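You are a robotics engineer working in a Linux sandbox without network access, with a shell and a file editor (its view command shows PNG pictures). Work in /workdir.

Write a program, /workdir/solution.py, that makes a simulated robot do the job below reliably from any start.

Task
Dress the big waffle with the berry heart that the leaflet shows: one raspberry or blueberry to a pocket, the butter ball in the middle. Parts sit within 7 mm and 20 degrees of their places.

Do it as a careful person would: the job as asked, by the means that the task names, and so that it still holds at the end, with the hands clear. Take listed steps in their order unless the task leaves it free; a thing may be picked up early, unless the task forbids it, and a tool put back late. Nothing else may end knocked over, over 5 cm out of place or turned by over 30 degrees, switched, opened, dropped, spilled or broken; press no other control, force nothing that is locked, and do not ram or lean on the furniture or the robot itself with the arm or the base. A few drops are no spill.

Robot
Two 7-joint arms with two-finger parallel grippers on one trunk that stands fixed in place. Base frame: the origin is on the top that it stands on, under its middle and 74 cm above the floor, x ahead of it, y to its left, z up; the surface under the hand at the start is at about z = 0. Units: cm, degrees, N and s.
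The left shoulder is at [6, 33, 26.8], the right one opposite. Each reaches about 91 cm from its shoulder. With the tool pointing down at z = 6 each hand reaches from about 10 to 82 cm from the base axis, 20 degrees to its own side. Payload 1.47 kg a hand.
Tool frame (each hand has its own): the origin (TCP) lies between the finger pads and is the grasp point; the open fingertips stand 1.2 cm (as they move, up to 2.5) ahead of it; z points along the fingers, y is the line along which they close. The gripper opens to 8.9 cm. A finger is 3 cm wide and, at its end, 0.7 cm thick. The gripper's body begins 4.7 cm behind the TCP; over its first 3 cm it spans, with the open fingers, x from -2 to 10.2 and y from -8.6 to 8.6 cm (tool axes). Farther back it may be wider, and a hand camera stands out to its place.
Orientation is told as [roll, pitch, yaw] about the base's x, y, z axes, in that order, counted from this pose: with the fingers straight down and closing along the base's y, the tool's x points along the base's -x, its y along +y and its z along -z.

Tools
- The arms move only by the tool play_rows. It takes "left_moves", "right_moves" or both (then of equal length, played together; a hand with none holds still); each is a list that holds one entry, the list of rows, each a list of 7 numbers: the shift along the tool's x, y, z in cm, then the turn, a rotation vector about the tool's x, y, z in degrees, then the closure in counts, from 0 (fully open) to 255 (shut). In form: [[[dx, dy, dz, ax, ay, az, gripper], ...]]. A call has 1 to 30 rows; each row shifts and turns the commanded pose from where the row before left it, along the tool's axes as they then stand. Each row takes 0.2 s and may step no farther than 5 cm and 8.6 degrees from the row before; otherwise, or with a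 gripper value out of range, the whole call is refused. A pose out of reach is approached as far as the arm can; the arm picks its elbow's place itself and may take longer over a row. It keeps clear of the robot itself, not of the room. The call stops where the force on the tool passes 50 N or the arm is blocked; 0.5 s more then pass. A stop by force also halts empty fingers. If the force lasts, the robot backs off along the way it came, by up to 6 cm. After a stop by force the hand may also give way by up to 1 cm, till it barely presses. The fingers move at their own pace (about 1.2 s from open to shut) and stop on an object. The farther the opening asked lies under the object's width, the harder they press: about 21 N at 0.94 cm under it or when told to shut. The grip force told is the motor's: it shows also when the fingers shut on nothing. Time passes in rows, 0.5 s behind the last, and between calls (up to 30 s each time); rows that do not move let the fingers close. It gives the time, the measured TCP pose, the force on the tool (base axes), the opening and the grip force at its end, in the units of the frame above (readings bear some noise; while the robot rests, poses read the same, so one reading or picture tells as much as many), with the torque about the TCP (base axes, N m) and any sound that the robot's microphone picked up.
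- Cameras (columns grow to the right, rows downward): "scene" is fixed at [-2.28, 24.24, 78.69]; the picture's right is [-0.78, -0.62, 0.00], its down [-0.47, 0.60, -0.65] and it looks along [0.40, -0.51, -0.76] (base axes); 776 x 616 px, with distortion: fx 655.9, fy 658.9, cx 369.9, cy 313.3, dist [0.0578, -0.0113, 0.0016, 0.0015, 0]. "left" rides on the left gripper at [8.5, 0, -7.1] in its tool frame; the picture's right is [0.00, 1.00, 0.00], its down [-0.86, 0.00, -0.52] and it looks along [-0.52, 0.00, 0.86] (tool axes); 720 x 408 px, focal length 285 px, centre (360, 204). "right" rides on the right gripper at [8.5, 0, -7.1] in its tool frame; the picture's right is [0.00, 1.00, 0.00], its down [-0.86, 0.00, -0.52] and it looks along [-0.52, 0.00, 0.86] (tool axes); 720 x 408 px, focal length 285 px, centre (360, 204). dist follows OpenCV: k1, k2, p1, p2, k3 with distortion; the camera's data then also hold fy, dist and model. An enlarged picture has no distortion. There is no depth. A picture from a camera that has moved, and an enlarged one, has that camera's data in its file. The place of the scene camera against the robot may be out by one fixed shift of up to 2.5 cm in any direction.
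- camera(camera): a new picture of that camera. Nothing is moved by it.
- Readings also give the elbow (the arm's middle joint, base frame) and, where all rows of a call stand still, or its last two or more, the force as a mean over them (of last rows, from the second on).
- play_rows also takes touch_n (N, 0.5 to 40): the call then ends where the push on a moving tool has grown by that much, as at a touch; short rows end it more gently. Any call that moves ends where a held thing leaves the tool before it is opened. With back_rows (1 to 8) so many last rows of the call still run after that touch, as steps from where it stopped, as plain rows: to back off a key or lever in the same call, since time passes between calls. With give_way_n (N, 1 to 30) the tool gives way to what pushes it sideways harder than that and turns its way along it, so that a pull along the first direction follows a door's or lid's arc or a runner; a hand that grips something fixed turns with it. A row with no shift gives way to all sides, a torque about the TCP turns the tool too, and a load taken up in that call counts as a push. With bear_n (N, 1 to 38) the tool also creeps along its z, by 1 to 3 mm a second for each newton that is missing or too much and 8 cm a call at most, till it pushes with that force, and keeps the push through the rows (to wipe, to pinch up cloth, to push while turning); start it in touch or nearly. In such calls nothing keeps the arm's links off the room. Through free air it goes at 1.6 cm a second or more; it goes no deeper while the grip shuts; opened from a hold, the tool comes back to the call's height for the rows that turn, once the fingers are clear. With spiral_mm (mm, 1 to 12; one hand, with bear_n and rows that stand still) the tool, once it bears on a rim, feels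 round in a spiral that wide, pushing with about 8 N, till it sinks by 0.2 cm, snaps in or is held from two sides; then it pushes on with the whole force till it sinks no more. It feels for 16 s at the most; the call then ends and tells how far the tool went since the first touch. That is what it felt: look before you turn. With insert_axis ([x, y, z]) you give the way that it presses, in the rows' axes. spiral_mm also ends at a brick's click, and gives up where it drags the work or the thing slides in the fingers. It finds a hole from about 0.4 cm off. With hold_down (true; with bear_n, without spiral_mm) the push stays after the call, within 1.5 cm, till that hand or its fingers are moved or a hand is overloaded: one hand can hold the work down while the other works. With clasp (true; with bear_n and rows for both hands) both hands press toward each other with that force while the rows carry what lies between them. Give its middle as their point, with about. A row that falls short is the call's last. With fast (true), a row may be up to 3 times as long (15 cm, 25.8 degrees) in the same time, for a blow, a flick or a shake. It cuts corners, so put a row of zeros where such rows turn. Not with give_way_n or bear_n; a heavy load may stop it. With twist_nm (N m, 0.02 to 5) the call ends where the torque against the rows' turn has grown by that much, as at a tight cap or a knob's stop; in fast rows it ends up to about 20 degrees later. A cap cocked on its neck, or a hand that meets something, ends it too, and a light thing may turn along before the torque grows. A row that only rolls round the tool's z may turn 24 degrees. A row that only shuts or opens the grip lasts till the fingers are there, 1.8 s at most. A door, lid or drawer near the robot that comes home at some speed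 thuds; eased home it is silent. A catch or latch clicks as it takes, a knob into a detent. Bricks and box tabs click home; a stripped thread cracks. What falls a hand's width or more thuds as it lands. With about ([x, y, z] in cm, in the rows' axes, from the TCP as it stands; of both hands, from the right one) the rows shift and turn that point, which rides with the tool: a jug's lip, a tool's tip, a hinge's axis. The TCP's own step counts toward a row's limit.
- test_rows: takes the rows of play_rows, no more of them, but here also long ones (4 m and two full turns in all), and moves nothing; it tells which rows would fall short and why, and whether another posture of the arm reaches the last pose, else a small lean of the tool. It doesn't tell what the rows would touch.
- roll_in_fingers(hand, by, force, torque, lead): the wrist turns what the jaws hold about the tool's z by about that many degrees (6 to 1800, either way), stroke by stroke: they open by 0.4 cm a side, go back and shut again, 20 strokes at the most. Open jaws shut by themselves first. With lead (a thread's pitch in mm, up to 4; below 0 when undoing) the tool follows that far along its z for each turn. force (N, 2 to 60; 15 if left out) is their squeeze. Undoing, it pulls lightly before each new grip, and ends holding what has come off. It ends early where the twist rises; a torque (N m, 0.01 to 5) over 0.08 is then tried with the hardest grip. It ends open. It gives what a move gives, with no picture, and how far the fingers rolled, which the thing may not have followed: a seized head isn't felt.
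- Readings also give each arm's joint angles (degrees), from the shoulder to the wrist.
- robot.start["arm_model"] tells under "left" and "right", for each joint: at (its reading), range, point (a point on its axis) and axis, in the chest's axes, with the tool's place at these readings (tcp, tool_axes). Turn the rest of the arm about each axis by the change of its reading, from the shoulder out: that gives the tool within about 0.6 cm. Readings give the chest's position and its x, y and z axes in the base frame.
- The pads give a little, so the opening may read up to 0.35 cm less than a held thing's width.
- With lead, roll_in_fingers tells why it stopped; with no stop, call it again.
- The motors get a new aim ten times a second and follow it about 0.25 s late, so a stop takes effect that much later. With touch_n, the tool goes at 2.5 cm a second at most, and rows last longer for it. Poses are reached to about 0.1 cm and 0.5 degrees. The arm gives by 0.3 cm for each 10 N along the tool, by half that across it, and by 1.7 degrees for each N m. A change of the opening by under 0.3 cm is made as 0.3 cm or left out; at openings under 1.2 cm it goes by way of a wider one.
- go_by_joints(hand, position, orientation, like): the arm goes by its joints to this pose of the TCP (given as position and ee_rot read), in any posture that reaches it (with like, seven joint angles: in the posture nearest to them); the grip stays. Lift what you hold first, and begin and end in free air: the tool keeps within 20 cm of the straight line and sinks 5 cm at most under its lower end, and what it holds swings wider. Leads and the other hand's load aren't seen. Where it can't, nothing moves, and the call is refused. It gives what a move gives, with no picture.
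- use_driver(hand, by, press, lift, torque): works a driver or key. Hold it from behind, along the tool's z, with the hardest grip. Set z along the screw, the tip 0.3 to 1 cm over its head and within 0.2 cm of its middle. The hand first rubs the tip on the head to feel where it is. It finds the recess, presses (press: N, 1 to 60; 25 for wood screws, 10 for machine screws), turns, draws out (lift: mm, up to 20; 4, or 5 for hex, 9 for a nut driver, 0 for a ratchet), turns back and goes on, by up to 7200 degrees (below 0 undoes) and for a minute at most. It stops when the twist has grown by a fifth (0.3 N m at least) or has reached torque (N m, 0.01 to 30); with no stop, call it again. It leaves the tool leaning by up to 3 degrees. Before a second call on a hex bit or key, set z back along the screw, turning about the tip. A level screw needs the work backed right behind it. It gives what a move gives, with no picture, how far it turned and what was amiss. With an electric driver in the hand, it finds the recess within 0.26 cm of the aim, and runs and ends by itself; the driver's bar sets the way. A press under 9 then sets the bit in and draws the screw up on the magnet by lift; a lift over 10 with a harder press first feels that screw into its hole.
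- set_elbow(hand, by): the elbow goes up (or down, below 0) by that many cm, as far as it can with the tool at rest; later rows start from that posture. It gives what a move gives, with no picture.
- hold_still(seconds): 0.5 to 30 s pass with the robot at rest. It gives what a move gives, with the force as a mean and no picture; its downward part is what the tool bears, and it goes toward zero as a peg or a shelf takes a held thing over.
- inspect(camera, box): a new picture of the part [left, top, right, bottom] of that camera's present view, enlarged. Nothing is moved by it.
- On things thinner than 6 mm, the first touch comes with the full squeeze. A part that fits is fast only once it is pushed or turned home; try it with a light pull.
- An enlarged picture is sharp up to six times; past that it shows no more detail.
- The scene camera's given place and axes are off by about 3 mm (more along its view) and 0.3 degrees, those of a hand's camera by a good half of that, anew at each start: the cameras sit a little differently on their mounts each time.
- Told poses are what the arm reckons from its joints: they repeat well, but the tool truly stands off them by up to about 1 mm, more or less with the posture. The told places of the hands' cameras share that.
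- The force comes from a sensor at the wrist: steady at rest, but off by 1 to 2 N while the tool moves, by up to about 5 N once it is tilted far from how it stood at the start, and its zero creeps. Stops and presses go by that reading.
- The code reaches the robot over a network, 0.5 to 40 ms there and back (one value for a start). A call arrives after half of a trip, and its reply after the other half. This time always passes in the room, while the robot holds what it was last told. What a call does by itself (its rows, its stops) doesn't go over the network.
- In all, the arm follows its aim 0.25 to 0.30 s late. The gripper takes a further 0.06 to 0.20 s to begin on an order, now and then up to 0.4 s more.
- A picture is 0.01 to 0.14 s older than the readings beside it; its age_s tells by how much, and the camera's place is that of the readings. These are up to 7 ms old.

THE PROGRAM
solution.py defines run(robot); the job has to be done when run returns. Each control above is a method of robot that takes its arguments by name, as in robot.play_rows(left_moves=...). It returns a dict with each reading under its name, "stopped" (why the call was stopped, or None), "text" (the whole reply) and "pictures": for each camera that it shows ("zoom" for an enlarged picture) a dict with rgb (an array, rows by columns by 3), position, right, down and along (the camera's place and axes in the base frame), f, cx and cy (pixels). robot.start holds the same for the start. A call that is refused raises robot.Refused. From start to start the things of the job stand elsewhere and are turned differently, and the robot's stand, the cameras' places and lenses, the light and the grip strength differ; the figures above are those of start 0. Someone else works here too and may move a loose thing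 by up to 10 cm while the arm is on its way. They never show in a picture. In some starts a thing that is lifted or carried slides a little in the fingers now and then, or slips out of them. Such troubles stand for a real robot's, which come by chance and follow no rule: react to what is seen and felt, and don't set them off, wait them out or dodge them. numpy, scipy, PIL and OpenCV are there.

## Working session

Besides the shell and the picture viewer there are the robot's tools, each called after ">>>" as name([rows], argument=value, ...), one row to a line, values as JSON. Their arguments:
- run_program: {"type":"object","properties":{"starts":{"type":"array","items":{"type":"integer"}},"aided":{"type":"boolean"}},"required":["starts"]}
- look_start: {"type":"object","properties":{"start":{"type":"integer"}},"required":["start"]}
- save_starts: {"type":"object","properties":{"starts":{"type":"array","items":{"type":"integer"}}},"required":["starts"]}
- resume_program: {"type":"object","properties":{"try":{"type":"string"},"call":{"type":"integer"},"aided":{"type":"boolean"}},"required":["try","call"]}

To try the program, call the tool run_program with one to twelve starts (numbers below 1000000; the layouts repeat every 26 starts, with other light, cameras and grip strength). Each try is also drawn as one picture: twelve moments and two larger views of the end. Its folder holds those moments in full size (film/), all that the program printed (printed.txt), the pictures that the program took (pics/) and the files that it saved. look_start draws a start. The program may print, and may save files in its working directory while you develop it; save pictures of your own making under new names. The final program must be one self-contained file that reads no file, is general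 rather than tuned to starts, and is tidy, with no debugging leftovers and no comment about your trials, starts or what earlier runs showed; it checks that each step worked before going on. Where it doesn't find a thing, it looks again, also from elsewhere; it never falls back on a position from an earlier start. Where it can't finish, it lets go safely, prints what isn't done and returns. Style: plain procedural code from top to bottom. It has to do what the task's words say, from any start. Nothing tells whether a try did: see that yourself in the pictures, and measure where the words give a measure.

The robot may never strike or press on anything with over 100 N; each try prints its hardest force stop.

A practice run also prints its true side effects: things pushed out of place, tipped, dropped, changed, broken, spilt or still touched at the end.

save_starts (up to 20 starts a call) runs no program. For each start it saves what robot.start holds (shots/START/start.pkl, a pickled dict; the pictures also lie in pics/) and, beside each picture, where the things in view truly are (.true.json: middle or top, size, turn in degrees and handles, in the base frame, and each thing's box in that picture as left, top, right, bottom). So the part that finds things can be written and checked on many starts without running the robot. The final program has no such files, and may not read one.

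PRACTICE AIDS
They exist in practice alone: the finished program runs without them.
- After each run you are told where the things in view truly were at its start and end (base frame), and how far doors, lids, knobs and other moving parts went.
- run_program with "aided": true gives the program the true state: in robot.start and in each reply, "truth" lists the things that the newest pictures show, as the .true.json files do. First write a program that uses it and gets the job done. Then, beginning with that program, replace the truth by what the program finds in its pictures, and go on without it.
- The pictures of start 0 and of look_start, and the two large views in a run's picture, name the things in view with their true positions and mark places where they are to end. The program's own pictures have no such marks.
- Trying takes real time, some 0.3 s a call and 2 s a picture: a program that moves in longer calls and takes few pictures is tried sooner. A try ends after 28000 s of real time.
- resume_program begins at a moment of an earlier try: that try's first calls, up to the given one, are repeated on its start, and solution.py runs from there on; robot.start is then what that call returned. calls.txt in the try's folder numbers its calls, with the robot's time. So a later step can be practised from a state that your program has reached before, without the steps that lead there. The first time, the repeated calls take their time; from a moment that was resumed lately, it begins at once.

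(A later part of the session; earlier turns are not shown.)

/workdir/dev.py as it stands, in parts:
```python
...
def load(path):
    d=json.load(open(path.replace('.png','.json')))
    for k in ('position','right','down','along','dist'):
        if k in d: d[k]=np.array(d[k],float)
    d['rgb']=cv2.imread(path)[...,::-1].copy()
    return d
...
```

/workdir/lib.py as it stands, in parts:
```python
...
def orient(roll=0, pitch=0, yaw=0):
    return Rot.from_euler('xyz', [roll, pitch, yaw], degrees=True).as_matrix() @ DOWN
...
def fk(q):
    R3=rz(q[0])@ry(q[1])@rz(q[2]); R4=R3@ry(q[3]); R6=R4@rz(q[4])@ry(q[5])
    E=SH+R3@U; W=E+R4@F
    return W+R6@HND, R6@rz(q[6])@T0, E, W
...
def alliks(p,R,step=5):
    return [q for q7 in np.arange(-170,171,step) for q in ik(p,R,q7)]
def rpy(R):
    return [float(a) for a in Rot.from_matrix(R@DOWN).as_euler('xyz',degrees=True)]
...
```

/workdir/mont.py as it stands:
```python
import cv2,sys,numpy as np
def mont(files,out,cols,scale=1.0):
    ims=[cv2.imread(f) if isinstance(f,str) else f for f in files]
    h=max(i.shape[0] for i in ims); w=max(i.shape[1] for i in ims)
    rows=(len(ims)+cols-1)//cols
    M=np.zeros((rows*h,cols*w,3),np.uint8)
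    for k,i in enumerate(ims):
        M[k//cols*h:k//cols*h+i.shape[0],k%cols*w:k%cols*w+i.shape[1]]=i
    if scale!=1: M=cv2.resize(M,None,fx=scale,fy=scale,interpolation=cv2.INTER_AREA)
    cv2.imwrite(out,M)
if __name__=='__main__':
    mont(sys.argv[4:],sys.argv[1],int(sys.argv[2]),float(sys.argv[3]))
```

View /workdir/v/z.png

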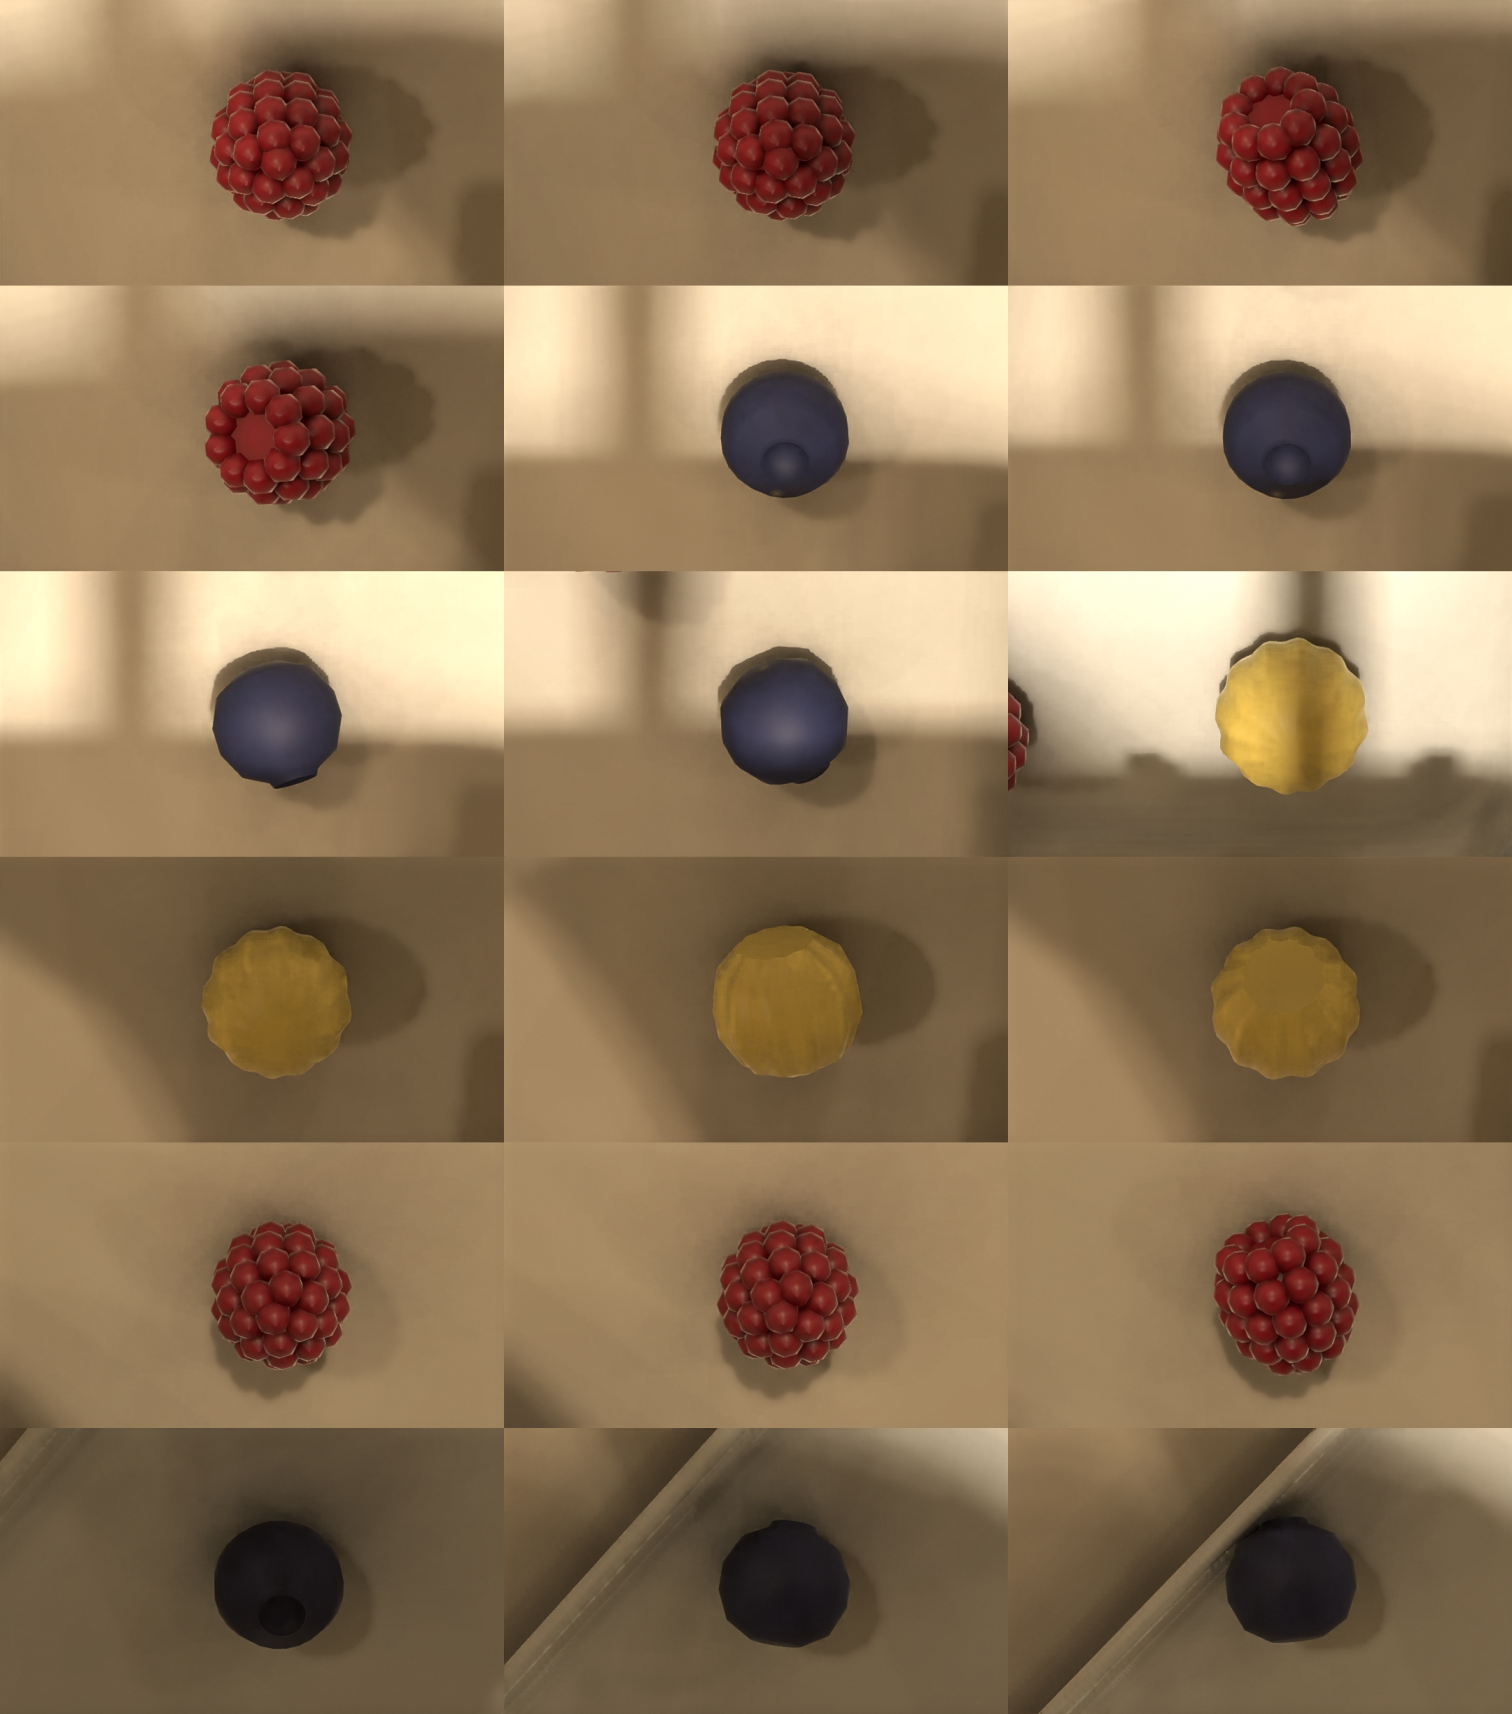

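```bash
cd /workdir && cat > t1.py <<'EOF'
import pickle,numpy as np
from lib import *
np.set_printoptions(suppress=True,linewidth=200)
for s in range(26):
    d=pickle.load(open(f'shots/{s}/start.pkl','rb'))
    print(s,d['right_position'],d['right_ee_rot'],d['right_joint angles'],'|',d['left_position'],d['left_joint angles'][0],d['left_joint angles'][6])
print(d.keys())
print(d['arm_model']['right'])
EOF
python3 t1.py; head -12 runs/013_start0/printed.txt
```

```text
0 [40.52, -49.66, 32.34] [0.0, 0.0, 0.0] [-67.9, -23.5, 34.4, 119.8, 13.2, 80.2, 141.9] | [38.94, -4.23, 30.33] 44.2 -131.2
1 [44.18, -47.05, 29.67] [0.0, 0.0, 0.1] [-70.3, -20.0, 43.1, 119.8, 14.0, 75.5, 147.4] | [46.21, -2.91, 35.44] 37.7 -137.5
2 [43.02, -47.47, 30.01] [0.0, 0.0, 0.0] [-65.4, -20.6, 37.6, 121.0, 12.8, 75.9, 147.2] | [46.23, 1.88, 28.38] 24.2 -141.2
3 [46.65, -47.59, 32.01] [0.0, -0.1, 0.0] [-65.5, -12.7, 41.0, 111.7, 8.5, 78.0, 153.0] | [39.05, -3.36, 29.38] 42.8 -132.1
4 [39.65, -50.33, 26.87] [0.0, 0.1, 0.0] [-63.0, -22.4, 31.0, 129.0, 12.0, 71.0, 142.1] | [46.3, -0.26, 32.62] 28.0 -139.1
5 [43.38, -47.16, 26.75] [0.0, 0.0, 0.0] [-75.7, -23.1, 47.6, 125.2, 17.8, 71.8, 143.8] | [39.05, -3.22, 31.33] 43.2 -132.2
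6 [34.88, -40.47, 33.53] [-0.1, -0.1, 0.0] [-50.7, -40.1, 24.6, 130.1, 15.6, 87.3, 148.0] | [46.22, -2.82, 35.41] 31.9 -136.5
7 [40.41, -39.12, 29.98] [-0.1, -0.1, 0.0] [-58.1, -33.6, 37.3, 128.7, 19.8, 79.7, 150.7] | [46.24, -2.31, 34.17] 26.3 -136.3
8 [32.37, -46.77, 29.37] [0.0, 0.0, 0.0] [-57.6, -39.6, 22.2, 137.6, 14.2, 80.2, 137.5] | [46.28, -0.53, 34.53] 28.1 -138.7
9 [38.89, -41.73, 32.34] [0.0, 0.0, 0.0] [-58.7, -33.8, 32.7, 126.2, 17.6, 83.4, 147.3] | [38.74, -5.58, 29.28] 44.5 -130.0
10 [36.42, -39.05, 32.33] [0.0, 0.0, 0.0] [-51.8, -39.3, 28.6, 130.5, 17.7, 85.4, 149.6] | [53.6, -0.1, 28.0] 16.9 -139.8
11 [38.37, -50.6, 35.8] [0.0, 0.0, 0.1] [-61.4, -23.9, 25.6, 116.3, 10.1, 85.5, 141.4] | [39.04, -3.41, 29.44] 43.8 -132.0
12 [42.15, -46.44, 27.09] [0.0, 0.0, 0.0] [-64.5, -23.1, 38.0, 127.4, 14.8, 71.8, 146.5] | [38.84, -5.29, 28.18] 44.8 -130.2
13 [39.25, -48.0, 32.38] [0.0, 0.0, 0.0] [-59.6, -25.9, 28.1, 122.8, 12.0, 80.6, 144.1] | [46.17, -3.01, 27.06] 35.4 -137.0
14 [46.07, -43.94, 27.1] [0.0, 0.0, 0.0] [-65.5, -17.3, 44.9, 122.1, 12.9, 70.8, 153.8] | [46.35, 0.44, 30.36] 27.9 -139.8
15 [42.14, -48.88, 28.81] [0.0, 0.0, 0.0] [-65.7, -20.7, 36.2, 123.4, 12.5, 73.9, 145.2] | [46.34, -0.59, 34.02] 28.1 -138.6
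16 [35.65, -16.17, 33.19] [0.0, 0.0, 0.0] [59.5, -29.6, -22.7, 125.1, -11.1, 82.7, -139.1] | [36.49, 14.16, 34.98] 61.3 -138.6
17 [37.54, -11.16, 33.84] [0.0, 0.0, 0.0] [48.0, -18.9, -11.1, 117.5, -3.6, 81.1, -141.9] | [43.9, 14.73, 29.66] 40.1 -151.8
18 [41.23, -20.96, 26.2] [0.0, 0.0, 0.0] [79.1, -33.6, -49.5, 130.1, -25.8, 74.8, -138.0] | [37.54, 11.2, 30.44] 59.9 -138.5
19 [36.56, -52.59, 31.24] [0.1, 0.0, 0.0] [-59.6, -24.7, 21.9, 125.0, 9.2, 78.2, 138.6] | [46.2, -2.4, 34.87] 37.7 -138.1
20 [39.21, -50.66, 32.72] [0.0, 0.1, 0.0] [-64.7, -23.6, 29.7, 120.3, 11.6, 80.7, 141.1] | [51.67, 0.4, 26.49] 16.7 -139.8
21 [38.34, -41.45, 29.82] [0.0, 0.0, 0.0] [-55.2, -34.3, 31.2, 131.4, 17.3, 79.4, 148.1] | [38.72, -5.88, 33.59] 44.9 -129.6
22 [35.63, -53.27, 33.35] [0.0, 0.0, 0.0] [-55.1, -24.5, 16.5, 122.2, 6.8, 81.4, 139.0] | [46.25, -1.65, 31.62] 25.5 -137.0
23 [41.78, -48.58, 28.14] [0.0, 0.0, 0.0] [-67.4, -22.1, 37.6, 125.1, 13.9, 73.2, 144.1] | [46.32, -2.16, 27.33] 25.2 -136.1
24 [44.72, -45.91, 26.35] [0.0, 0.0, 0.0] [-74.6, -21.1, 49.4, 124.2, 16.9, 70.7, 147.2] | [54.36, -0.62, 25.39] 17.1 -139.3
25 [48.78, -37.24, 25.13] [0.0, 0.0, 0.0] [78.0, -34.0, -69.8, 120.3, -32.9, 75.5, -158.8] | [38.45, 7.05, 29.43] 39.9 -141.2
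dict_keys(['stopped', 'text', 'clock', 'left_position', 'left_ee_rot', 'left_force', 'left_wrist_torque', 'left_opening', 'left_grip_force', 'left_joint angles', 'left_elbow', 'right_position', 'right_ee_rot', 'right_force', 'right_wrist_torque', 'right_opening', 'right_grip_force', 'right_joint angles', 'right_elbow', 'chest position', 'chest axes', 'pictures', 'arm_model'])
{'at': [78.02, -34.04, -69.84, 120.27, -32.86, 75.45, -158.83], 'range': [[-175.0, 175.0], [-116.0, 118.0], [-175.0, 175.0], [-3.0, 181.0], [-175.0, 175.0], [-95.0, 178.0], [-175.0, 175.0]], 'point': [[6.0, -33.0, 0.0], [6.0, -33.0, 0.0], [2.59, -49.04, 24.28], [7.73, -48.6, 25.3], [41.69, -39.98, 23.0], [41.69, -39.98, 23.0], [48.78, -37.24, 13.3]], 'axis': [[0.0, 0.0, 1.0], [-0.9782, 0.2076, 0.0], [-0.1162, -0.5475, 0.8287], [-0.1756, 0.8325, 0.5254], [0.9029, 0.349, -0.2511], [-0.3604, 0.9328, 0.0003], [0.0, 0.0003, -1.0]], 'slides': [False, False, False, False, False, False, False], 'tcp': [48.78, -37.24, -1.68], 'tool_axes': [[-1.0, 0.0007, 0.0], [0.0007, 1.0, 0.0003], [0.0, 0.0003, -1.0]]}
 6.3 [38.01, -25.01, 25.01] [0.1, 0.2, 0.0] F [-0.1, -0.4, -0.1] open 2.97 gf 0.1 J [-48.8, -47.1, 48.4, 137.5, 33.7, 80.3, 162.1]
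goq [-50. -24.  65. 136.  73.  36. 120.] dt 1.6 7.9 [53.5, -14.38, 23.78] [12.9, -37.4, 20.7] F [-0.2, -0.2, 0.3] open 2.97 gf 0.1 J [-47.4, -22.3, 63.1, 136.5, 71.4, 34.5, 120.1]
goq [-50.  -1.  81. 135. 112.  -8.  77.] dt 1.6 9.5 [52.86, -17.27, 17.93] [0.4, -42.4, 18.0] F [0.1, -0.4, -0.1] open 2.97 gf 0.1 J [-46.2, -0.6, 76.9, 135.3, 112.0, -8.3, 77.6]
goq [-51.  22.  97. 134. 152. -52.  35.] dt 2.4 11.9 [30.06, -17.96, 14.04] [-0.2, 0.0, 30.0] F [0.1, 0.0, -0.2] open 2.97 gf 0.0 J [-50.6, 22.8, 97.3, 134.1, 150.9, -52.8, 35.9]
before ('raspberry', [30.2, -24.3, 1.0], 12.0, 0, [0.0, 2.0])
grip 16.1 [29.39, -24.32, 3.25] [0.0, -0.1, 0.0] F [0.0, -0.3, 0.1] open 1.75 gf 2.1 J [-37.4, 19.1, 68.9, 146.5, 144.1, -31.4, 62.1]
set 19.6 [30.18, -24.34, 3.49] [-0.2, 20.0, -0.1] F [-0.7, -0.5, 1.0] open 1.75 gf 2.9 J [-32.2, 42.3, 60.2, 127.7, 145.9, -54.4, 52.8]
after 20 0.1 ('raspberry', [29.8, -24.3, 1.0], 12.0, 0, [0.0, 2.0])
before ('raspberry', [29.8, -24.3, 1.0], 12.0, 0, [0.0, 2.0])
grip 29.2 [29.08, -24.32, 3.23] [0.0, 0.2, 0.0] F [-0.2, -0.2, 0.5] open 1.75 gf 2.2 J [-36.5, 18.3, 67.9, 146.7, 145.7, -31.0, 60.7]
set 33.8 [30.41, -24.32, 3.47] [-0.2, 35.0, 0.1] F [-0.3, 0.1, 0.0] open 1.72 gf 1.6 J [-28.0, 56.0, 55.8, 114.3, 148.9, -69.0, 47.8]
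after 35 0.1 ('raspberry', [30.8, -23.7, 0.9], -114.0, 109, [-0.6, 2.3])
```

```bash
cd /workdir && cat > t2.py <<'EOF'
import pickle,numpy as np
from lib import *
from scipy.optimize import minimize
np.set_printoptions(suppress=True,linewidth=200,precision=1)
starts=[np.array(pickle.load(open(f'shots/{s}/start.pkl','rb'))['right_joint angles']) for s in range(26)]
qs=[q for q in alliks([28,-20,18],orient(0,0,30),2) if q[5]<0 and q[4]>0 and q[1]>0]
for q in qs: print(q,fk(q)[2])
def pts(q):
    P,R,E,W=fk(q)
    return np.array([P+R@[0,0,2.5],P+R@[10,0,-7],P+R@[0,6,-4],P+R@[0,-6,-4],W,E])
def path(ws,n=14):
    return np.array([a+(b-a)*t for a,b in zip(ws,ws[1:]) for t in np.linspace(0,1,n)])
def pen(Q,zmin):
    X=np.array([pts(q) for q in Q])
    h=X[:,:5]
    lim=np.where(h[...,2]>36,50,42)
    lim=42+np.clip(h[...,2]-26,0,14)*0.6
    return (np.maximum(0,h[...,0]-lim)**2).sum()+(np.maximum(0,h[...,1]-5)**2).sum()+(np.maximum(0,-55-h[...,1])**2).sum()+(np.maximum(0,zmin-h[...,2])**2).sum()+(np.maximum(0,-10-X[...,0])**2).sum()+(np.maximum(0,20-np.hypot(h[:,:4,0]-6,h[:,:4,1]+33))**2).sum()+(np.maximum(0,45-X[:,5,2])**2).sum()+(np.maximum(0,22-np.hypot(X[...,0],X[...,1]))**2).sum()+(np.maximum(0,Q[:,3]-160)**2).sum()
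hub=np.array([-62,20,106,135,157,-57,28.])
print(fk(hub)[0],rpy(fk(hub)[1]))
best=None
for trial in range(4):
    rng=np.random.default_rng(trial)
    x0=np.r_[[-40,-45,30,130,80,60,60],[-40,-30,60,120,150,-20,40]]+rng.normal(0,15,14)
    def f(x):
        a,b=x[:7],x[7:]
        return pen(path([a,b],8),24)+pen(path([b,hub],8),15)+sum(pen(path([starts[s],a],7)[1:],24) for s in (3,8,17,25))*0.3+1e-3*(((a-b)**2).sum()+((b-hub)**2).sum()+((a-starts[0])**2).sum()*0.5+((a-starts[17])**2).sum()*0.3)
    r=minimize(f,x0,method='L-BFGS-B',options=dict(maxiter=60))
    print(r.fun,r.x)
    if best is None or r.fun<best.fun: best=r
a,b=best.x[:7].round(),best.x[7:].round()
for q in path([starts[0],a,b,hub],6): print(q,pts(q)[0],pts(q)[4],pts(q)[5])
for q in path([starts[25],a],6): print(q,pts(q)[0],pts(q)[4],pts(q)[5])
for q in path([starts[17],a],6): print(q,pts(q)[0],pts(q)[4],pts(q)[5])
EOF
time python3 t2.py
```

```text
[-110.    10.6  145.1  134.6  172.6  -54.4   10. ] [  8.4 -35.1  56.4]
[-104.    11.5  140.2  134.7  171.   -54.5   12. ] [  8.8 -35.6  56.3]
[-98.9  12.5 136.  134.8 169.4 -54.8  14. ] [  9.2 -36.2  56.2]
[-94.4  13.6 132.5 134.9 167.8 -55.   16. ] [  9.6 -36.7  56.1]
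[-90.5  14.7 129.6 135.  166.2 -55.3  18. ] [ 10.  -37.2  56. ]
[-87.1  15.9 127.2 135.1 164.7 -55.6  20. ] [ 10.4 -37.7  55.8]
[-84.   17.1 125.1 135.2 163.1 -56.   22. ] [ 10.9 -38.3  55.7]
[-81.3  18.4 123.4 135.4 161.5 -56.4  24. ] [ 11.3 -38.8  55.5]
[-78.8  19.8 121.9 135.6 160.  -56.8  26. ] [ 11.8 -39.3  55.3]
[-76.5  21.1 120.7 135.7 158.4 -57.3  28. ] [ 12.3 -39.8  55.1]
[-74.5  22.6 119.7 135.9 156.8 -57.9  30. ] [ 12.8 -40.3  54.9]
[-72.6  24.  118.8 136.1 155.3 -58.5  32. ] [ 13.3 -40.8  54.6]
[-70.8  25.5 118.  136.4 153.7 -59.1  34. ] [ 13.8 -41.3  54.3]
[-69.1  27.  117.4 136.6 152.1 -59.8  36. ] [ 14.3 -41.8  54. ]
[-67.5  28.6 116.9 136.8 150.6 -60.5  38. ] [ 14.9 -42.3  53.7]
[-66.   30.3 116.4 137.1 149.  -61.3  40. ] [ 15.5 -42.7  53.3]
[-64.5  31.9 116.1 137.3 147.5 -62.2  42. ] [ 16.1 -43.2  52.9]
[-63.1  33.7 115.8 137.6 146.  -63.1  44. ] [ 16.7 -43.7  52.5]
[-61.7  35.4 115.5 137.9 144.4 -64.1  46. ] [ 17.3 -44.1  52. ]
[-60.4  37.3 115.3 138.2 142.9 -65.1  48. ] [ 18.  -44.5  51.5]
[-59.1  39.2 115.2 138.5 141.4 -66.3  50. ] [ 18.7 -45.   50.9]
[-57.8  41.1 115.1 138.8 139.9 -67.5  52. ] [ 19.4 -45.4  50.3]
[-56.5  43.1 115.1 139.2 138.4 -68.7  54. ] [ 20.1 -45.7  49.7]
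[-55.3  45.2 115.1 139.5 136.9 -70.1  56. ] [ 20.9 -46.1  49. ]
[-54.   47.4 115.1 139.8 135.4 -71.6  58. ] [ 21.6 -46.4  48.3]
[-52.7  49.6 115.2 140.2 133.9 -73.1  60. ] [ 22.4 -46.7  47.5]
[-51.5  51.9 115.3 140.6 132.5 -74.8  62. ] [ 23.2 -47.   46.6]
[-50.2  54.3 115.4 140.9 131.  -76.5  64. ] [ 24.  -47.2  45.7]
[-48.9  56.8 115.6 141.3 129.6 -78.4  66. ] [ 24.9 -47.4  44.7]
[-47.5  59.4 115.8 141.7 128.2 -80.4  68. ] [ 25.7 -47.6  43.7]
[-46.2  62.1 116.1 142.1 126.8 -82.5  70. ] [ 26.6 -47.6  42.6]
[-44.8  64.8 116.4 142.5 125.5 -84.7  72. ] [ 27.4 -47.6  41.4]
[-43.4  67.7 116.7 142.9 124.2 -87.   74. ] [ 28.3 -47.6  40.1]
[-41.9  70.6 117.1 143.3 122.9 -89.5  76. ] [ 29.1 -47.4  38.8]
[-40.4  73.6 117.6 143.7 121.7 -92.1  78. ] [ 29.9 -47.2  37.4]
[ 28.1 -20.1  15.9] [-0.8882029658487929, 3.739603607599036, 31.293625090849638]
81.7583080283094 [-17.2 -45.3  21.5 121.   57.2  86.   35.1 -27.7 -39.3  61.6 111.3 117.2 -60.2  28.7]
80.05878911062892 [ -9.6 -43.9  13.2 123.9  80.6  87.   42.  -13.8 -16.3  68.8 110.5 148.  -34.   33.9]
79.9876818754207 [-10.7 -44.   14.  116.6  77.5  89.8  40.9 -12.2 -16.5  63.5  99.5 151.5 -40.   32.4]
80.05284732590766 [-12.3 -44.3  18.3 145.1  68.6  91.1  36.5 -18.2 -11.9  77.5 112.2 139.9 -34.4  28.7]
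[-67.9 -23.5  34.4 119.8  13.2  80.2 141.9] [ 40.5 -49.6  29.8] [ 34.5 -44.9  57. ] [  5.8 -24.7  55.4]
[-56.5 -27.6  30.3 119.2  26.   82.2 121.7] [ 44.5 -39.3  33.4] [ 33.9 -39.5  59.5] [  2.9 -23.6  54.9]
[-45.1 -31.7  26.2 118.7  38.7  84.1 101.5] [ 45.9 -28.2  38.2] [ 31.9 -34.6  61.9] [ -0.4 -23.3  54.2]
[-33.8 -35.8  22.2 118.1  51.5  86.1  81.4] [ 44.  -17.3  44.4] [ 28.9 -30.6  64.2] [ -3.9 -24.   53.4]
[-22.4 -39.9  18.1 117.6  64.2  88.   61.2] [38.6 -7.7 51.8] [ 25.  -27.7  66.3] [ -7.2 -25.8  52.5]
[-11. -44.  14. 117.  77.  90.  41.] [30.  -0.8 60. ] [ 20.6 -26.2  68.1] [-10.1 -28.6  51.4]
[-11. -44.  14. 117.  77.  90.  41.] [30.  -0.8 60. ] [ 20.6 -26.2  68.1] [-10.1 -28.6  51.4]
[-11.2 -38.6  23.8 113.6  92.   64.   39.2] [38.1  3.8 66.5] [ 23.1 -20.   67.2] [ -7.8 -28.1  52.7]
[-11.4 -33.2  33.6 110.2 107.   38.   37.4] [45.   4.9 69.3] [ 24.5 -14.1  65.8] [ -5.6 -27.7  53.7]
[-11.6 -27.8  43.4 106.8 122.   12.   35.6] [50.   3.8 65.7] [24.7 -8.6 64.2] [ -3.4 -27.4  54.5]
[-11.8 -22.4  53.2 103.4 137.  -14.   33.8] [50.4  2.5 56.1] [23.7 -3.7 62.7] [ -1.2 -27.2  55.1]
[-12. -17.  63. 100. 152. -40.  32.] [43.8  1.7 44.2] [21.7  0.4 61.8] [  0.8 -27.1  55.5]
[-12. -17.  63. 100. 152. -40.  32.] [43.8  1.7 44.2] [21.7  0.4 61.8] [  0.8 -27.1  55.5]
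[-22.   -9.6  71.6 107.  153.  -43.4  31.2] [44.8 -3.4 32.9] [27.8 -0.6 55.2] [  4.9 -27.2  56. ]
[-32.   -2.2  80.2 114.  154.  -46.8  30.4] [42.6 -8.7 24.1] [31.7 -3.  49.5] [  8.5 -28.5  56.1]
[-42.    5.2  88.8 121.  155.  -50.2  29.6] [ 38.4 -13.4  18.1] [33.7 -6.  45. ] [ 11.6 -30.9  56. ]
[-52.   12.6  97.4 128.  156.  -53.6  28.8] [ 33.2 -17.1  14.7] [34.  -9.2 41.8] [ 13.6 -34.3  55.5]
[-62.  20. 106. 135. 157. -57.  28.] [ 27.9 -20.2  13.4] [ 33.1 -12.4  40. ] [ 14.5 -38.3  54.8]
[  78.   -34.   -69.8  120.3  -32.9   75.5 -158.8] [ 48.8 -37.2  22.6] [ 41.7 -39.9  49.8] [  7.7 -48.6  52.1]
[  60.2  -36.   -53.   119.6  -10.9   78.4 -118.8] [ 44.9 -31.7  30.9] [ 36.8 -41.8  56. ] [  2.4 -47.8  52.4]
[ 42.4 -38.  -36.3 119.   11.1  81.3 -78.9] [ 40.8 -25.4  40.4] [ 31.  -41.4  61.5] [ -2.8 -45.2  52.5]
[ 24.6 -40.  -19.5 118.3  33.   84.2 -38.9] [ 36.3 -18.1  49.3] [ 25.5 -38.4  65.7] [ -6.9 -40.9  52.4]
[  6.8 -42.   -2.8 117.7  55.   87.1   1. ] [32.2 -9.8 56.1] [ 21.6 -33.   68. ] [ -9.6 -35.1  52.1]
[-11. -44.  14. 117.  77.  90.  41.] [30.  -0.8 60. ] [ 20.6 -26.2  68.1] [-10.1 -28.6  51.4]
[  48.   -18.9  -11.1  117.5   -3.6   81.1 -141.9] [ 37.5 -11.2  31.3] [ 31.6 -15.9  58.5] [  3.7 -37.1  56.2]
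[  36.2  -23.9   -6.1  117.4   12.5   82.9 -105.3] [35.1 -9.6 35.5] [ 30.5 -20.2  61.3] [  0.6 -37.6  55.7]
[ 24.4 -28.9  -1.1 117.3  28.6  84.7 -68.7] [33.3 -7.5 41. ] [ 28.5 -23.6  63.7] [ -2.7 -37.   55. ]
[ 12.6 -34.    4.  117.2  44.8  86.4 -32.2] [31.9 -5.3 47.3] [ 25.9 -25.8  65.7] [ -5.8 -35.3  54. ]
[  0.8 -39.    9.  117.1  60.9  88.2   4.4] [30.9 -3.  53.8] [ 23.1 -26.6  67.2] [ -8.4 -32.4  52.8]
[-11. -44.  14. 117.  77.  90.  41.] [30.  -0.8 60. ] [ 20.6 -26.2  68.1] [-10.1 -28.6  51.4]
real	0m11.414s
user	0m21.081s
sys	0m0.096s
```

```bash
cd /workdir && cat > t3.py <<'EOF'
import pickle,numpy as np
from lib import *
np.set_printoptions(suppress=True,linewidth=200,precision=1)
starts=[np.array(pickle.load(open(f'shots/{s}/start.pkl','rb'))['right_joint angles']) for s in range(26)]
def pts(q):
    P,R,E,W=fk(q)
    return np.array([P+R@[0,0,2.5],P+R@[10,0,-7],P+R@[0,6,-4],P+R@[0,-6,-4],W,E])
def path(ws,n=14):
    return np.array([a+(b-a)*t for a,b in zip(ws,ws[1:]) for t in np.linspace(0,1,n)])
A=np.array([-20,-45,15,125,75,90,40.]);B=np.array([-25,-25,65,112,150,-40,30.]);H=np.array([-75,22,120,135,157,-58,30.])
for q in path([A,B,H],7): print(q,pts(q)[0],pts(q)[4],pts(q)[5])
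print(fk(H)[0],rpy(fk(H)[1]))
for s,q0 in enumerate(starts):
    X=np.array([pts(q) for q in path([q0,A])]); i=X[:,0,0].argmax(); print(s,X[0,0],X[i,0],X[:,:4,2].min().round(1),end=' | ')
EOF
python3 t3.py
```

```text
[-20. -45.  15. 125.  75.  90.  40.] [35.4 -5.7 53.4] [ 22.9 -28.8  63.9] [ -9.6 -25.9  51.1]
[-20.8 -41.7  23.3 122.8  87.5  68.3  38.3] [43.4 -3.1 58. ] [ 25.2 -24.1  63. ] [ -8.1 -25.4  51.9]
[-21.7 -38.3  31.7 120.7 100.   46.7  36.7] [49.7 -2.9 60.7] [ 26.8 -19.4  61.7] [ -6.6 -25.   52.6]
[-22.5 -35.   40.  118.5 112.5  25.   35. ] [54.1 -4.6 60.1] [ 27.8 -14.8  60.1] [ -5.2 -24.7  53.1]
[-23.3 -31.7  48.3 116.3 125.    3.3  33.3] [55.8 -7.2 55.4] [ 28.  -10.4  58.5] [ -3.8 -24.5  53.6]
[-24.2 -28.3  56.7 114.2 137.5 -18.3  31.7] [53.9 -9.4 47.6] [27.4 -6.3 56.8] [ -2.6 -24.3  54. ]
[-25. -25.  65. 112. 150. -40.  30.] [ 47.4 -10.6  38.8] [26.1 -2.5 55.4] [ -1.4 -24.3  54.3]
[-25. -25.  65. 112. 150. -40.  30.] [ 47.4 -10.6  38.8] [26.1 -2.5 55.4] [ -1.4 -24.3  54.3]
[-33.3 -17.2  74.2 115.8 151.2 -43.   30. ] [ 46.6 -13.5  29.7] [30.2 -3.5 50.4] [  2.7 -24.8  55.2]
[-41.7  -9.3  83.3 119.7 152.3 -46.   30. ] [ 43.9 -15.9  22.8] [32.7 -5.1 46.4] [  6.4 -26.3  55.8]
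[-50.   -1.5  92.5 123.5 153.5 -49.   30. ] [ 40.1 -17.5  18.2] [33.8 -6.9 43.6] [  9.4 -28.9  56.1]
[-58.3   6.3 101.7 127.3 154.7 -52.   30. ] [ 35.9 -18.5  15.8] [33.9 -8.9 42.2] [ 11.5 -32.2  56. ]
[-66.7  14.2 110.8 131.2 155.8 -55.   30. ] [ 31.9 -19.2  15.2] [ 33.3 -11.   42.2] [ 12.6 -36.   55.7]
[-75.  22. 120. 135. 157. -58.  30.] [ 28.5 -19.8  15.9] [ 32.1 -13.3  43.1] [ 12.6 -40.1  54.9]
[ 28.5 -19.8  18.4] [-0.23452264382716284, -0.6585103232248833, 29.39481252752276]
0 [ 40.5 -49.6  29.8] [ 45.  -27.9  37.1] 29.8 | 1 [ 44.2 -47.1  27.2] [ 46.5 -30.   33.5] 27.2 | 2 [ 43.1 -47.5  27.5] [ 45.8 -30.3  33.9] 27.5 | 3 [ 46.7 -47.6  29.5] [ 47.5 -37.   32.2] 29.5 | 4 [ 39.6 -50.3  24.3] [ 45.1 -29.2  34.2] 24.3 | 5 [ 43.3 -47.2  24.2] [ 46.6 -30.5  31.6] 24.2 | 6 [ 34.9 -40.5  31.1] [ 40.  -20.2  39.7] 31.1 | 7 [ 40.4 -39.2  27.4] [ 42.9 -25.   34.1] 27.4 | 8 [ 32.3 -46.8  26.8] [ 41.2 -24.2  37.7] 26.8 | 9 [ 38.9 -41.7  29.9] [ 42.4 -23.6  37.3] 29.9 | 10 [ 36.4 -39.1  29.8] [ 40.5 -22.2  37.3] 29.8 | 11 [ 38.4 -50.6  33.3] [ 43.7 -28.3  39.2] 33.3 | 12 [ 42.1 -46.4  24.6] [ 45.5 -30.1  32.1] 24.6 | 13 [ 39.2 -48.   29.9] [ 43.8 -27.2  37.2] 29.9 | 14 [ 46.1 -43.9  24.6] [ 47.  -31.7  29.9] 24.6 | 15 [ 42.1 -48.9  26.3] [ 45.7 -31.5  33.2] 26.3 | 16 [ 35.7 -16.1  30.7] [ 35.7 -16.1  30.7] 30.7 | 17 [ 37.5 -11.2  31.3] [ 37.5 -11.2  31.3] 31.3 | 18 [ 41.2 -20.9  23.7] [ 41.2 -20.9  23.7] 23.7 | 19 [ 36.6 -52.6  28.8] [ 43.8 -26.4  38.8] 28.8 | 20 [ 39.2 -50.7  30.2] [ 44.5 -28.6  37.4] 30.2 | 21 [ 38.3 -41.5  27.3] [ 42.3 -23.7  35.8] 27.3 | 22 [ 35.7 -53.3  30.9] [ 43.2 -26.6  39.9] 30.9 | 23 [ 41.7 -48.6  25.6] [ 45.7 -27.8  34.7] 25.6 | 24 [ 44.7 -45.9  23.9] [ 47.1 -29.7  31.3] 23.9 | 25 [ 48.8 -37.2  22.6] [ 48.8 -37.2  22.6] 22.6 | 
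```

```bash
cd /workdir && cat > p1_motion.py <<'EOF'
import cv2
import numpy as np
from scipy.optimize import least_squares, minimize
from scipy.spatial.transform import Rotation

# ---------------------------------------------------------------- the arm
# A pose is (tip, yaw, lean): the point between the fingertips, the hand's heading, and
# how far its body leans toward that heading (a turn about the closing line).
DOWN = np.diag([-1.0, 1.0, -1.0])
TIP = 2.48                        # fingertips ahead of the TCP, jaws nearly shut
BASE = np.array([6.0, -33.0])     # the right arm's base axis
AJAR = 170                        # closure that leaves 3 cm between the fingers
HUB = (np.array([28.0, -18.0, 12.0]), 30.0, 0.0)
# Joint angles that lead, high over the table, into the posture with the wrist turned
# outward. In it the hand comes close to the arm's own base, whatever its heading.
POSTURES = ([-20, -45, 15, 125, 75, 90, 40], [-25, -25, 65, 112, 150, -40, 30],
            [-75, 22, 120, 135, 157, -58, 30])

state = {}


def call(robot, control, **arguments):
    state['reply'] = getattr(robot, control)(**arguments)
    return state['reply']


def axes(yaw, lean, roll=0.0):
    return Rotation.from_euler('xyz', [roll, lean, yaw], degrees=True).as_matrix() @ DOWN


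def tool_frame(hand='right'):
    roll, lean, yaw = state['reply'][hand + '_ee_rot']
    return np.array(state['reply'][hand + '_position'], float), axes(yaw, lean, roll)


def polar(point):
    x, y = np.asarray(point)[:2] - BASE
    return np.hypot(x, y), np.degrees(np.arctan2(y, x))


def within_wrist(yaw, point):
    """The same heading, counted within the one turn that the wrist has at that point."""
    middle = polar(point)[1] + 32
    return (yaw - middle + 180) % 360 - 180 + middle


def present_pose():
    tcp, frame = tool_frame()
    tip = tcp + TIP * frame[:, 2]
    _, lean, yaw = state['reply']['right_ee_rot']
    return tip, within_wrist(yaw, tip), lean


def between(start, end, step, turn):
    """Poses from start to end; long ways go round the arm's base instead of across it."""
    (a, yaw_a, lean_a), (b, yaw_b, lean_b) = start, end
    (radius_a, angle_a), (radius_b, angle_b) = polar(a), polar(b)
    swing = np.radians(angle_b - angle_a)
    length = np.linalg.norm([swing * max(radius_a, radius_b), radius_b - radius_a, b[2] - a[2]])
    twist = np.hypot(yaw_b - yaw_a, lean_b - lean_a)
    count = int(np.ceil(max((length + np.radians(twist) * TIP) / step, twist / turn, 1)))
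    poses = []
    for t in np.arange(1, count + 1) / count:
        tip = a + t * (b - a)
        if length > 10:
            angle = np.radians(angle_a) + t * swing
            radius = radius_a + t * (radius_b - radius_a)
            tip[:2] = BASE + radius * np.array([np.cos(angle), np.sin(angle)])
        poses.append((tip, yaw_a + t * (yaw_b - yaw_a), lean_a + t * (lean_b - lean_a)))
    return poses


def rows_through(route, step, turn, hand='right'):
    tcp, frame = tool_frame(hand)
    rows, last = [], present_pose()
    for pose in route:
        for tip, yaw, lean in between(last, pose, step, turn):
            new_frame = axes(yaw, lean)
            new_tcp = tip - TIP * new_frame[:, 2]
            rotation = Rotation.from_matrix(frame.T @ new_frame).as_rotvec(degrees=True)
            rows.append([*(frame.T @ (new_tcp - tcp)).tolist(), *rotation.tolist(), state['closure']])
            tcp, frame = new_tcp, new_frame
        last = pose
    return rows


def move(robot, route, step=4.5, **options):
    """Goes through the poses of the route. Returns why it was stopped, or None."""
    rows = rows_through(route, step, 7.5) + [[0] * 6 + [state['closure']]]
    for first in range(0, len(rows), 30):
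        reply = call(robot, 'play_rows', right_moves=[rows[first:first + 30]], **options)
        if reply['stopped']:
            return reply['stopped']
    return None


def in_reach(robot, route):
    rows = rows_through(route, 14, 45)
    return 'every row is in reach' in robot.test_rows(right_moves=[rows])['text']


def set_jaws(robot, closure):
    state['closure'] = closure
    return call(robot, 'play_rows', right_moves=[[[0] * 6 + [closure]]])


def park_left_arm(robot):
    tcp, frame = tool_frame('left')
    way = frame.T @ (np.array([30.0, 45.0, 32.0]) - tcp)
    count = int(np.linalg.norm(way) / 4.5) + 1
    call(robot, 'play_rows', left_moves=[[[*(way / count).tolist(), 0, 0, 0, 0]] * count])


def tool_at(model, joints):
    """The TCP and the tool's axes at these joint angles."""
    tcp, frame = np.array(model['tcp']), np.array(model['tool_axes']).T
    for i in reversed(range(7)):
        turn = Rotation.from_rotvec(np.array(model['axis'][i]) * (joints[i] - model['at'][i]), degrees=True)
        tcp, frame = turn.apply(tcp - model['point'][i]) + model['point'][i], turn.as_matrix() @ frame
    return tcp + state['reply']['chest position'], frame


def turn_wrist_outward(robot):
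    for goal in np.array(POSTURES, float):
        start = np.array(state['reply']['right_joint angles'])
        count = int(np.abs(goal - start).max() / 55) + 1
        for joints in np.linspace(start, goal, count + 1)[1:]:
            tcp, frame = tool_at(robot.start['arm_model']['right'], joints)
            call(robot, 'go_by_joints', hand='right', position=tcp.tolist(), like=joints.tolist(),
                 orientation=Rotation.from_matrix(frame @ DOWN).as_euler('xyz', degrees=True).tolist())
EOF
cat > body.py <<'EOF'

def run(robot):
    import pickle
    state.update(reply=robot.start, closure=AJAR)
    truth={}
    def keep(r):
        for t in r.get('truth',[]): truth[(t['name'],tuple(t['centre']))]=t
    keep(robot.start)
    park_left_arm(robot)
    set_jaws(robot,AJAR)
    turn_wrist_outward(robot)
    print(state['reply']['clock'],state['reply']['right_joint angles'])
    for tip,yaw,lean in (((30,-38,15),0,10),((30,-20,15),0,10),((30,0,15),0,10),((26,6,15),90,0),((24,0,15),180,0),((22,-14,15),180,0),((26,-30,15),150,0)):
        tip=np.array(tip,float)
        s=move(robot,[(tip,yaw,lean)])
        p=present_pose()
        if s or np.linalg.norm(p[0]-tip)>0.4: print('short',s,tip,p)
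        keep(robot.camera(camera='right'))
    print(state['reply']['clock'],len(truth))
    pickle.dump(list(truth.values()),open('truth.pkl','wb'))
EOF
cat p1_motion.py body.py > solution.py
```

```text
(no output)
```

>>> run_program(starts=[37,43], aided=true)

```text
start 37: the program ran to its end; ended at 32 s after 23 calls; force stops 0; side effects: none; picture: runs/014_start37/film.png
truly, at the start (base frame, cm): raspberry middle [25.5, -6.1, 1.4], turned -11.0 degrees; raspberry middle [39.1, -6.4, 1.4], turned -116.0 degrees; raspberry middle [40.3, -2.7, 1.4], turned -2.0 degrees; blueberry middle [26.6, -1.5, 1.2], turned 93.0 degrees; raspberry middle [13.2, -3.1, 1.0], turned 128.0 degrees; blueberry middle [44.9, -2.7, 1.2], turned -54.0 degrees; raspberry middle [14.7, -24.1, 1.0], turned 4.0 degrees; raspberry middle [9.2, -20.4, 1.0], turned -98.0 degrees; blueberry middle [36.6, -21.2, 0.8], turned 80.0 degrees; butter ball middle [40.4, -12.7, 1.3], turned -100.0 degrees; blueberry middle [14.9, -30.8, 0.8], turned 30.0 degrees; raspberry middle [19.8, -3.0, 1.4], turned 39.0 degrees; raspberry middle [0.4, -16.2, 1.0], turned -41.0 degrees; blueberry middle [29.4, -17.9, 0.8], turned -1.0 degrees; raspberry middle [46.5, -25.7, 1.0], turned 26.0 degrees; raspberry middle [40.7, -18.9, 1.0], turned -89.0 degrees
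truly, at the end (base frame, cm): raspberry middle [25.5, -6.1, 1.4], turned -11.0 degrees; raspberry middle [39.1, -6.4, 1.4], turned -116.0 degrees; raspberry middle [40.3, -2.7, 1.4], turned -2.0 degrees; blueberry middle [26.6, -1.5, 1.2], turned 93.0 degrees; raspberry middle [13.2, -3.1, 1.0], turned 128.0 degrees; blueberry middle [44.9, -2.7, 1.2], turned -54.0 degrees; raspberry middle [14.7, -24.1, 1.0], turned 4.0 degrees; raspberry middle [9.2, -20.4, 1.0], turned -98.0 degrees; blueberry middle [36.6, -21.2, 0.8], turned 80.0 degrees; butter ball middle [40.4, -12.7, 1.3], turned -100.0 degrees; blueberry middle [14.9, -30.8, 0.8], turned 30.0 degrees; raspberry middle [19.8, -3.0, 1.4], turned 39.0 degrees; raspberry middle [0.4, -16.2, 1.0], turned -41.0 degrees; blueberry middle [29.4, -17.9, 0.8], turned -1.0 degrees; raspberry middle [46.5, -25.7, 1.0], turned 26.0 degrees; raspberry middle [40.7, -18.9, 1.0], turned -89.0 degrees
16.6 [-74.7, 22.8, 120.2, 135.4, 156.2, -58.1, 31.0]
32.4 16

start 43: the program ran to its end; ended at 33 s after 25 calls; force stops 0; side effects: none; picture: runs/014_start43/film.png
truly, at the start (base frame, cm): raspberry middle [43.4, 13.4, 1.4], turned -112.0 degrees; raspberry middle [48.3, 14.1, 1.4], turned -77.0 degrees; raspberry middle [9.7, 9.3, 1.0], turned 57.0 degrees; blueberry middle [45.1, 9.0, 1.2], turned -87.0 degrees; raspberry middle [13.8, 8.4, 1.0], turned 161.0 degrees; blueberry middle [46.3, -5.7, 0.8], turned 123.0 degrees; raspberry middle [51.3, 8.8, 1.4], turned 117.0 degrees; raspberry middle [46.3, 3.3, 1.4], turned -39.0 degrees; blueberry middle [31.5, 6.4, 1.2], turned -163.0 degrees; butter ball middle [50.8, -4.3, 0.9], turned -5.0 degrees; blueberry middle [40.5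, -3.5, 0.8], turned 58.0 degrees; raspberry middle [14.3, 2.4, 1.0], turned -119.0 degrees; raspberry middle [24.6, 4.3, 1.4], turned 93.0 degrees; blueberry middle [11.6, -10.5, 0.8], turned -9.0 degrees; raspberry middle [19.1, -10.2, 1.0], turned -37.0 degrees; raspberry middle [31.7, -6.3, 1.0], turned 147.0 degrees
truly, at the end (base frame, cm): raspberry middle [43.4, 13.4, 1.4], turned -112.0 degrees; raspberry middle [48.3, 14.1, 1.4], turned -77.0 degrees; raspberry middle [9.7, 9.3, 1.0], turned 57.0 degrees; blueberry middle [45.1, 9.0, 1.2], turned -87.0 degrees; raspberry middle [13.8, 8.4, 1.0], turned 161.0 degrees; blueberry middle [46.3, -5.7, 0.8], turned 123.0 degrees; raspberry middle [51.3, 8.8, 1.4], turned 117.0 degrees; raspberry middle [46.3, 3.3, 1.4], turned -39.0 degrees; blueberry middle [31.5, 6.4, 1.2], turned -163.0 degrees; butter ball middle [50.8, -4.3, 0.9], turned -5.0 degrees; blueberry middle [40.5, -3.5, 0.8], turned 58.0 degrees; raspberry middle [14.3, 2.4, 1.0], turned -119.0 degrees; raspberry middle [24.6, 4.3, 1.4], turned 93.0 degrees; blueberry middle [11.6, -10.5, 0.8], turned -9.0 degrees; raspberry middle [19.1, -10.2, 1.0], turned -37.0 degrees; raspberry middle [31.7, -6.3, 1.0], turned 147.0 degrees
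17.6 [-74.8, 22.4, 120.1, 135.1, 156.6, -58.1, 30.6]
33.3 16
```

```bash
cd /workdir; ls runs/014_start37 runs/014_start37/pics; python3 mont.py v/s.png 2 1.0 $(ls runs/014_start37/pics/*_right.png | tail -7) runs/014_start43/pics/$(ls runs/014_start43/pics | grep right.png | tail -3 | head -1)
```

```text
runs/014_start37:
calls.txt
film
film.png
pics
printed.txt
solution.py
truth.pkl

runs/014_start37/pics:
000_left.json
000_left.png
000_right.json
000_right.png
000_scene.json
000_scene.png
014_right.json
014_right.png
016_right.json
016_right.png
019_right.json
019_right.png
021_right.json
021_right.png
024_right.json
024_right.png
026_right.json
026_right.png
028_right.json
028_right.png
```

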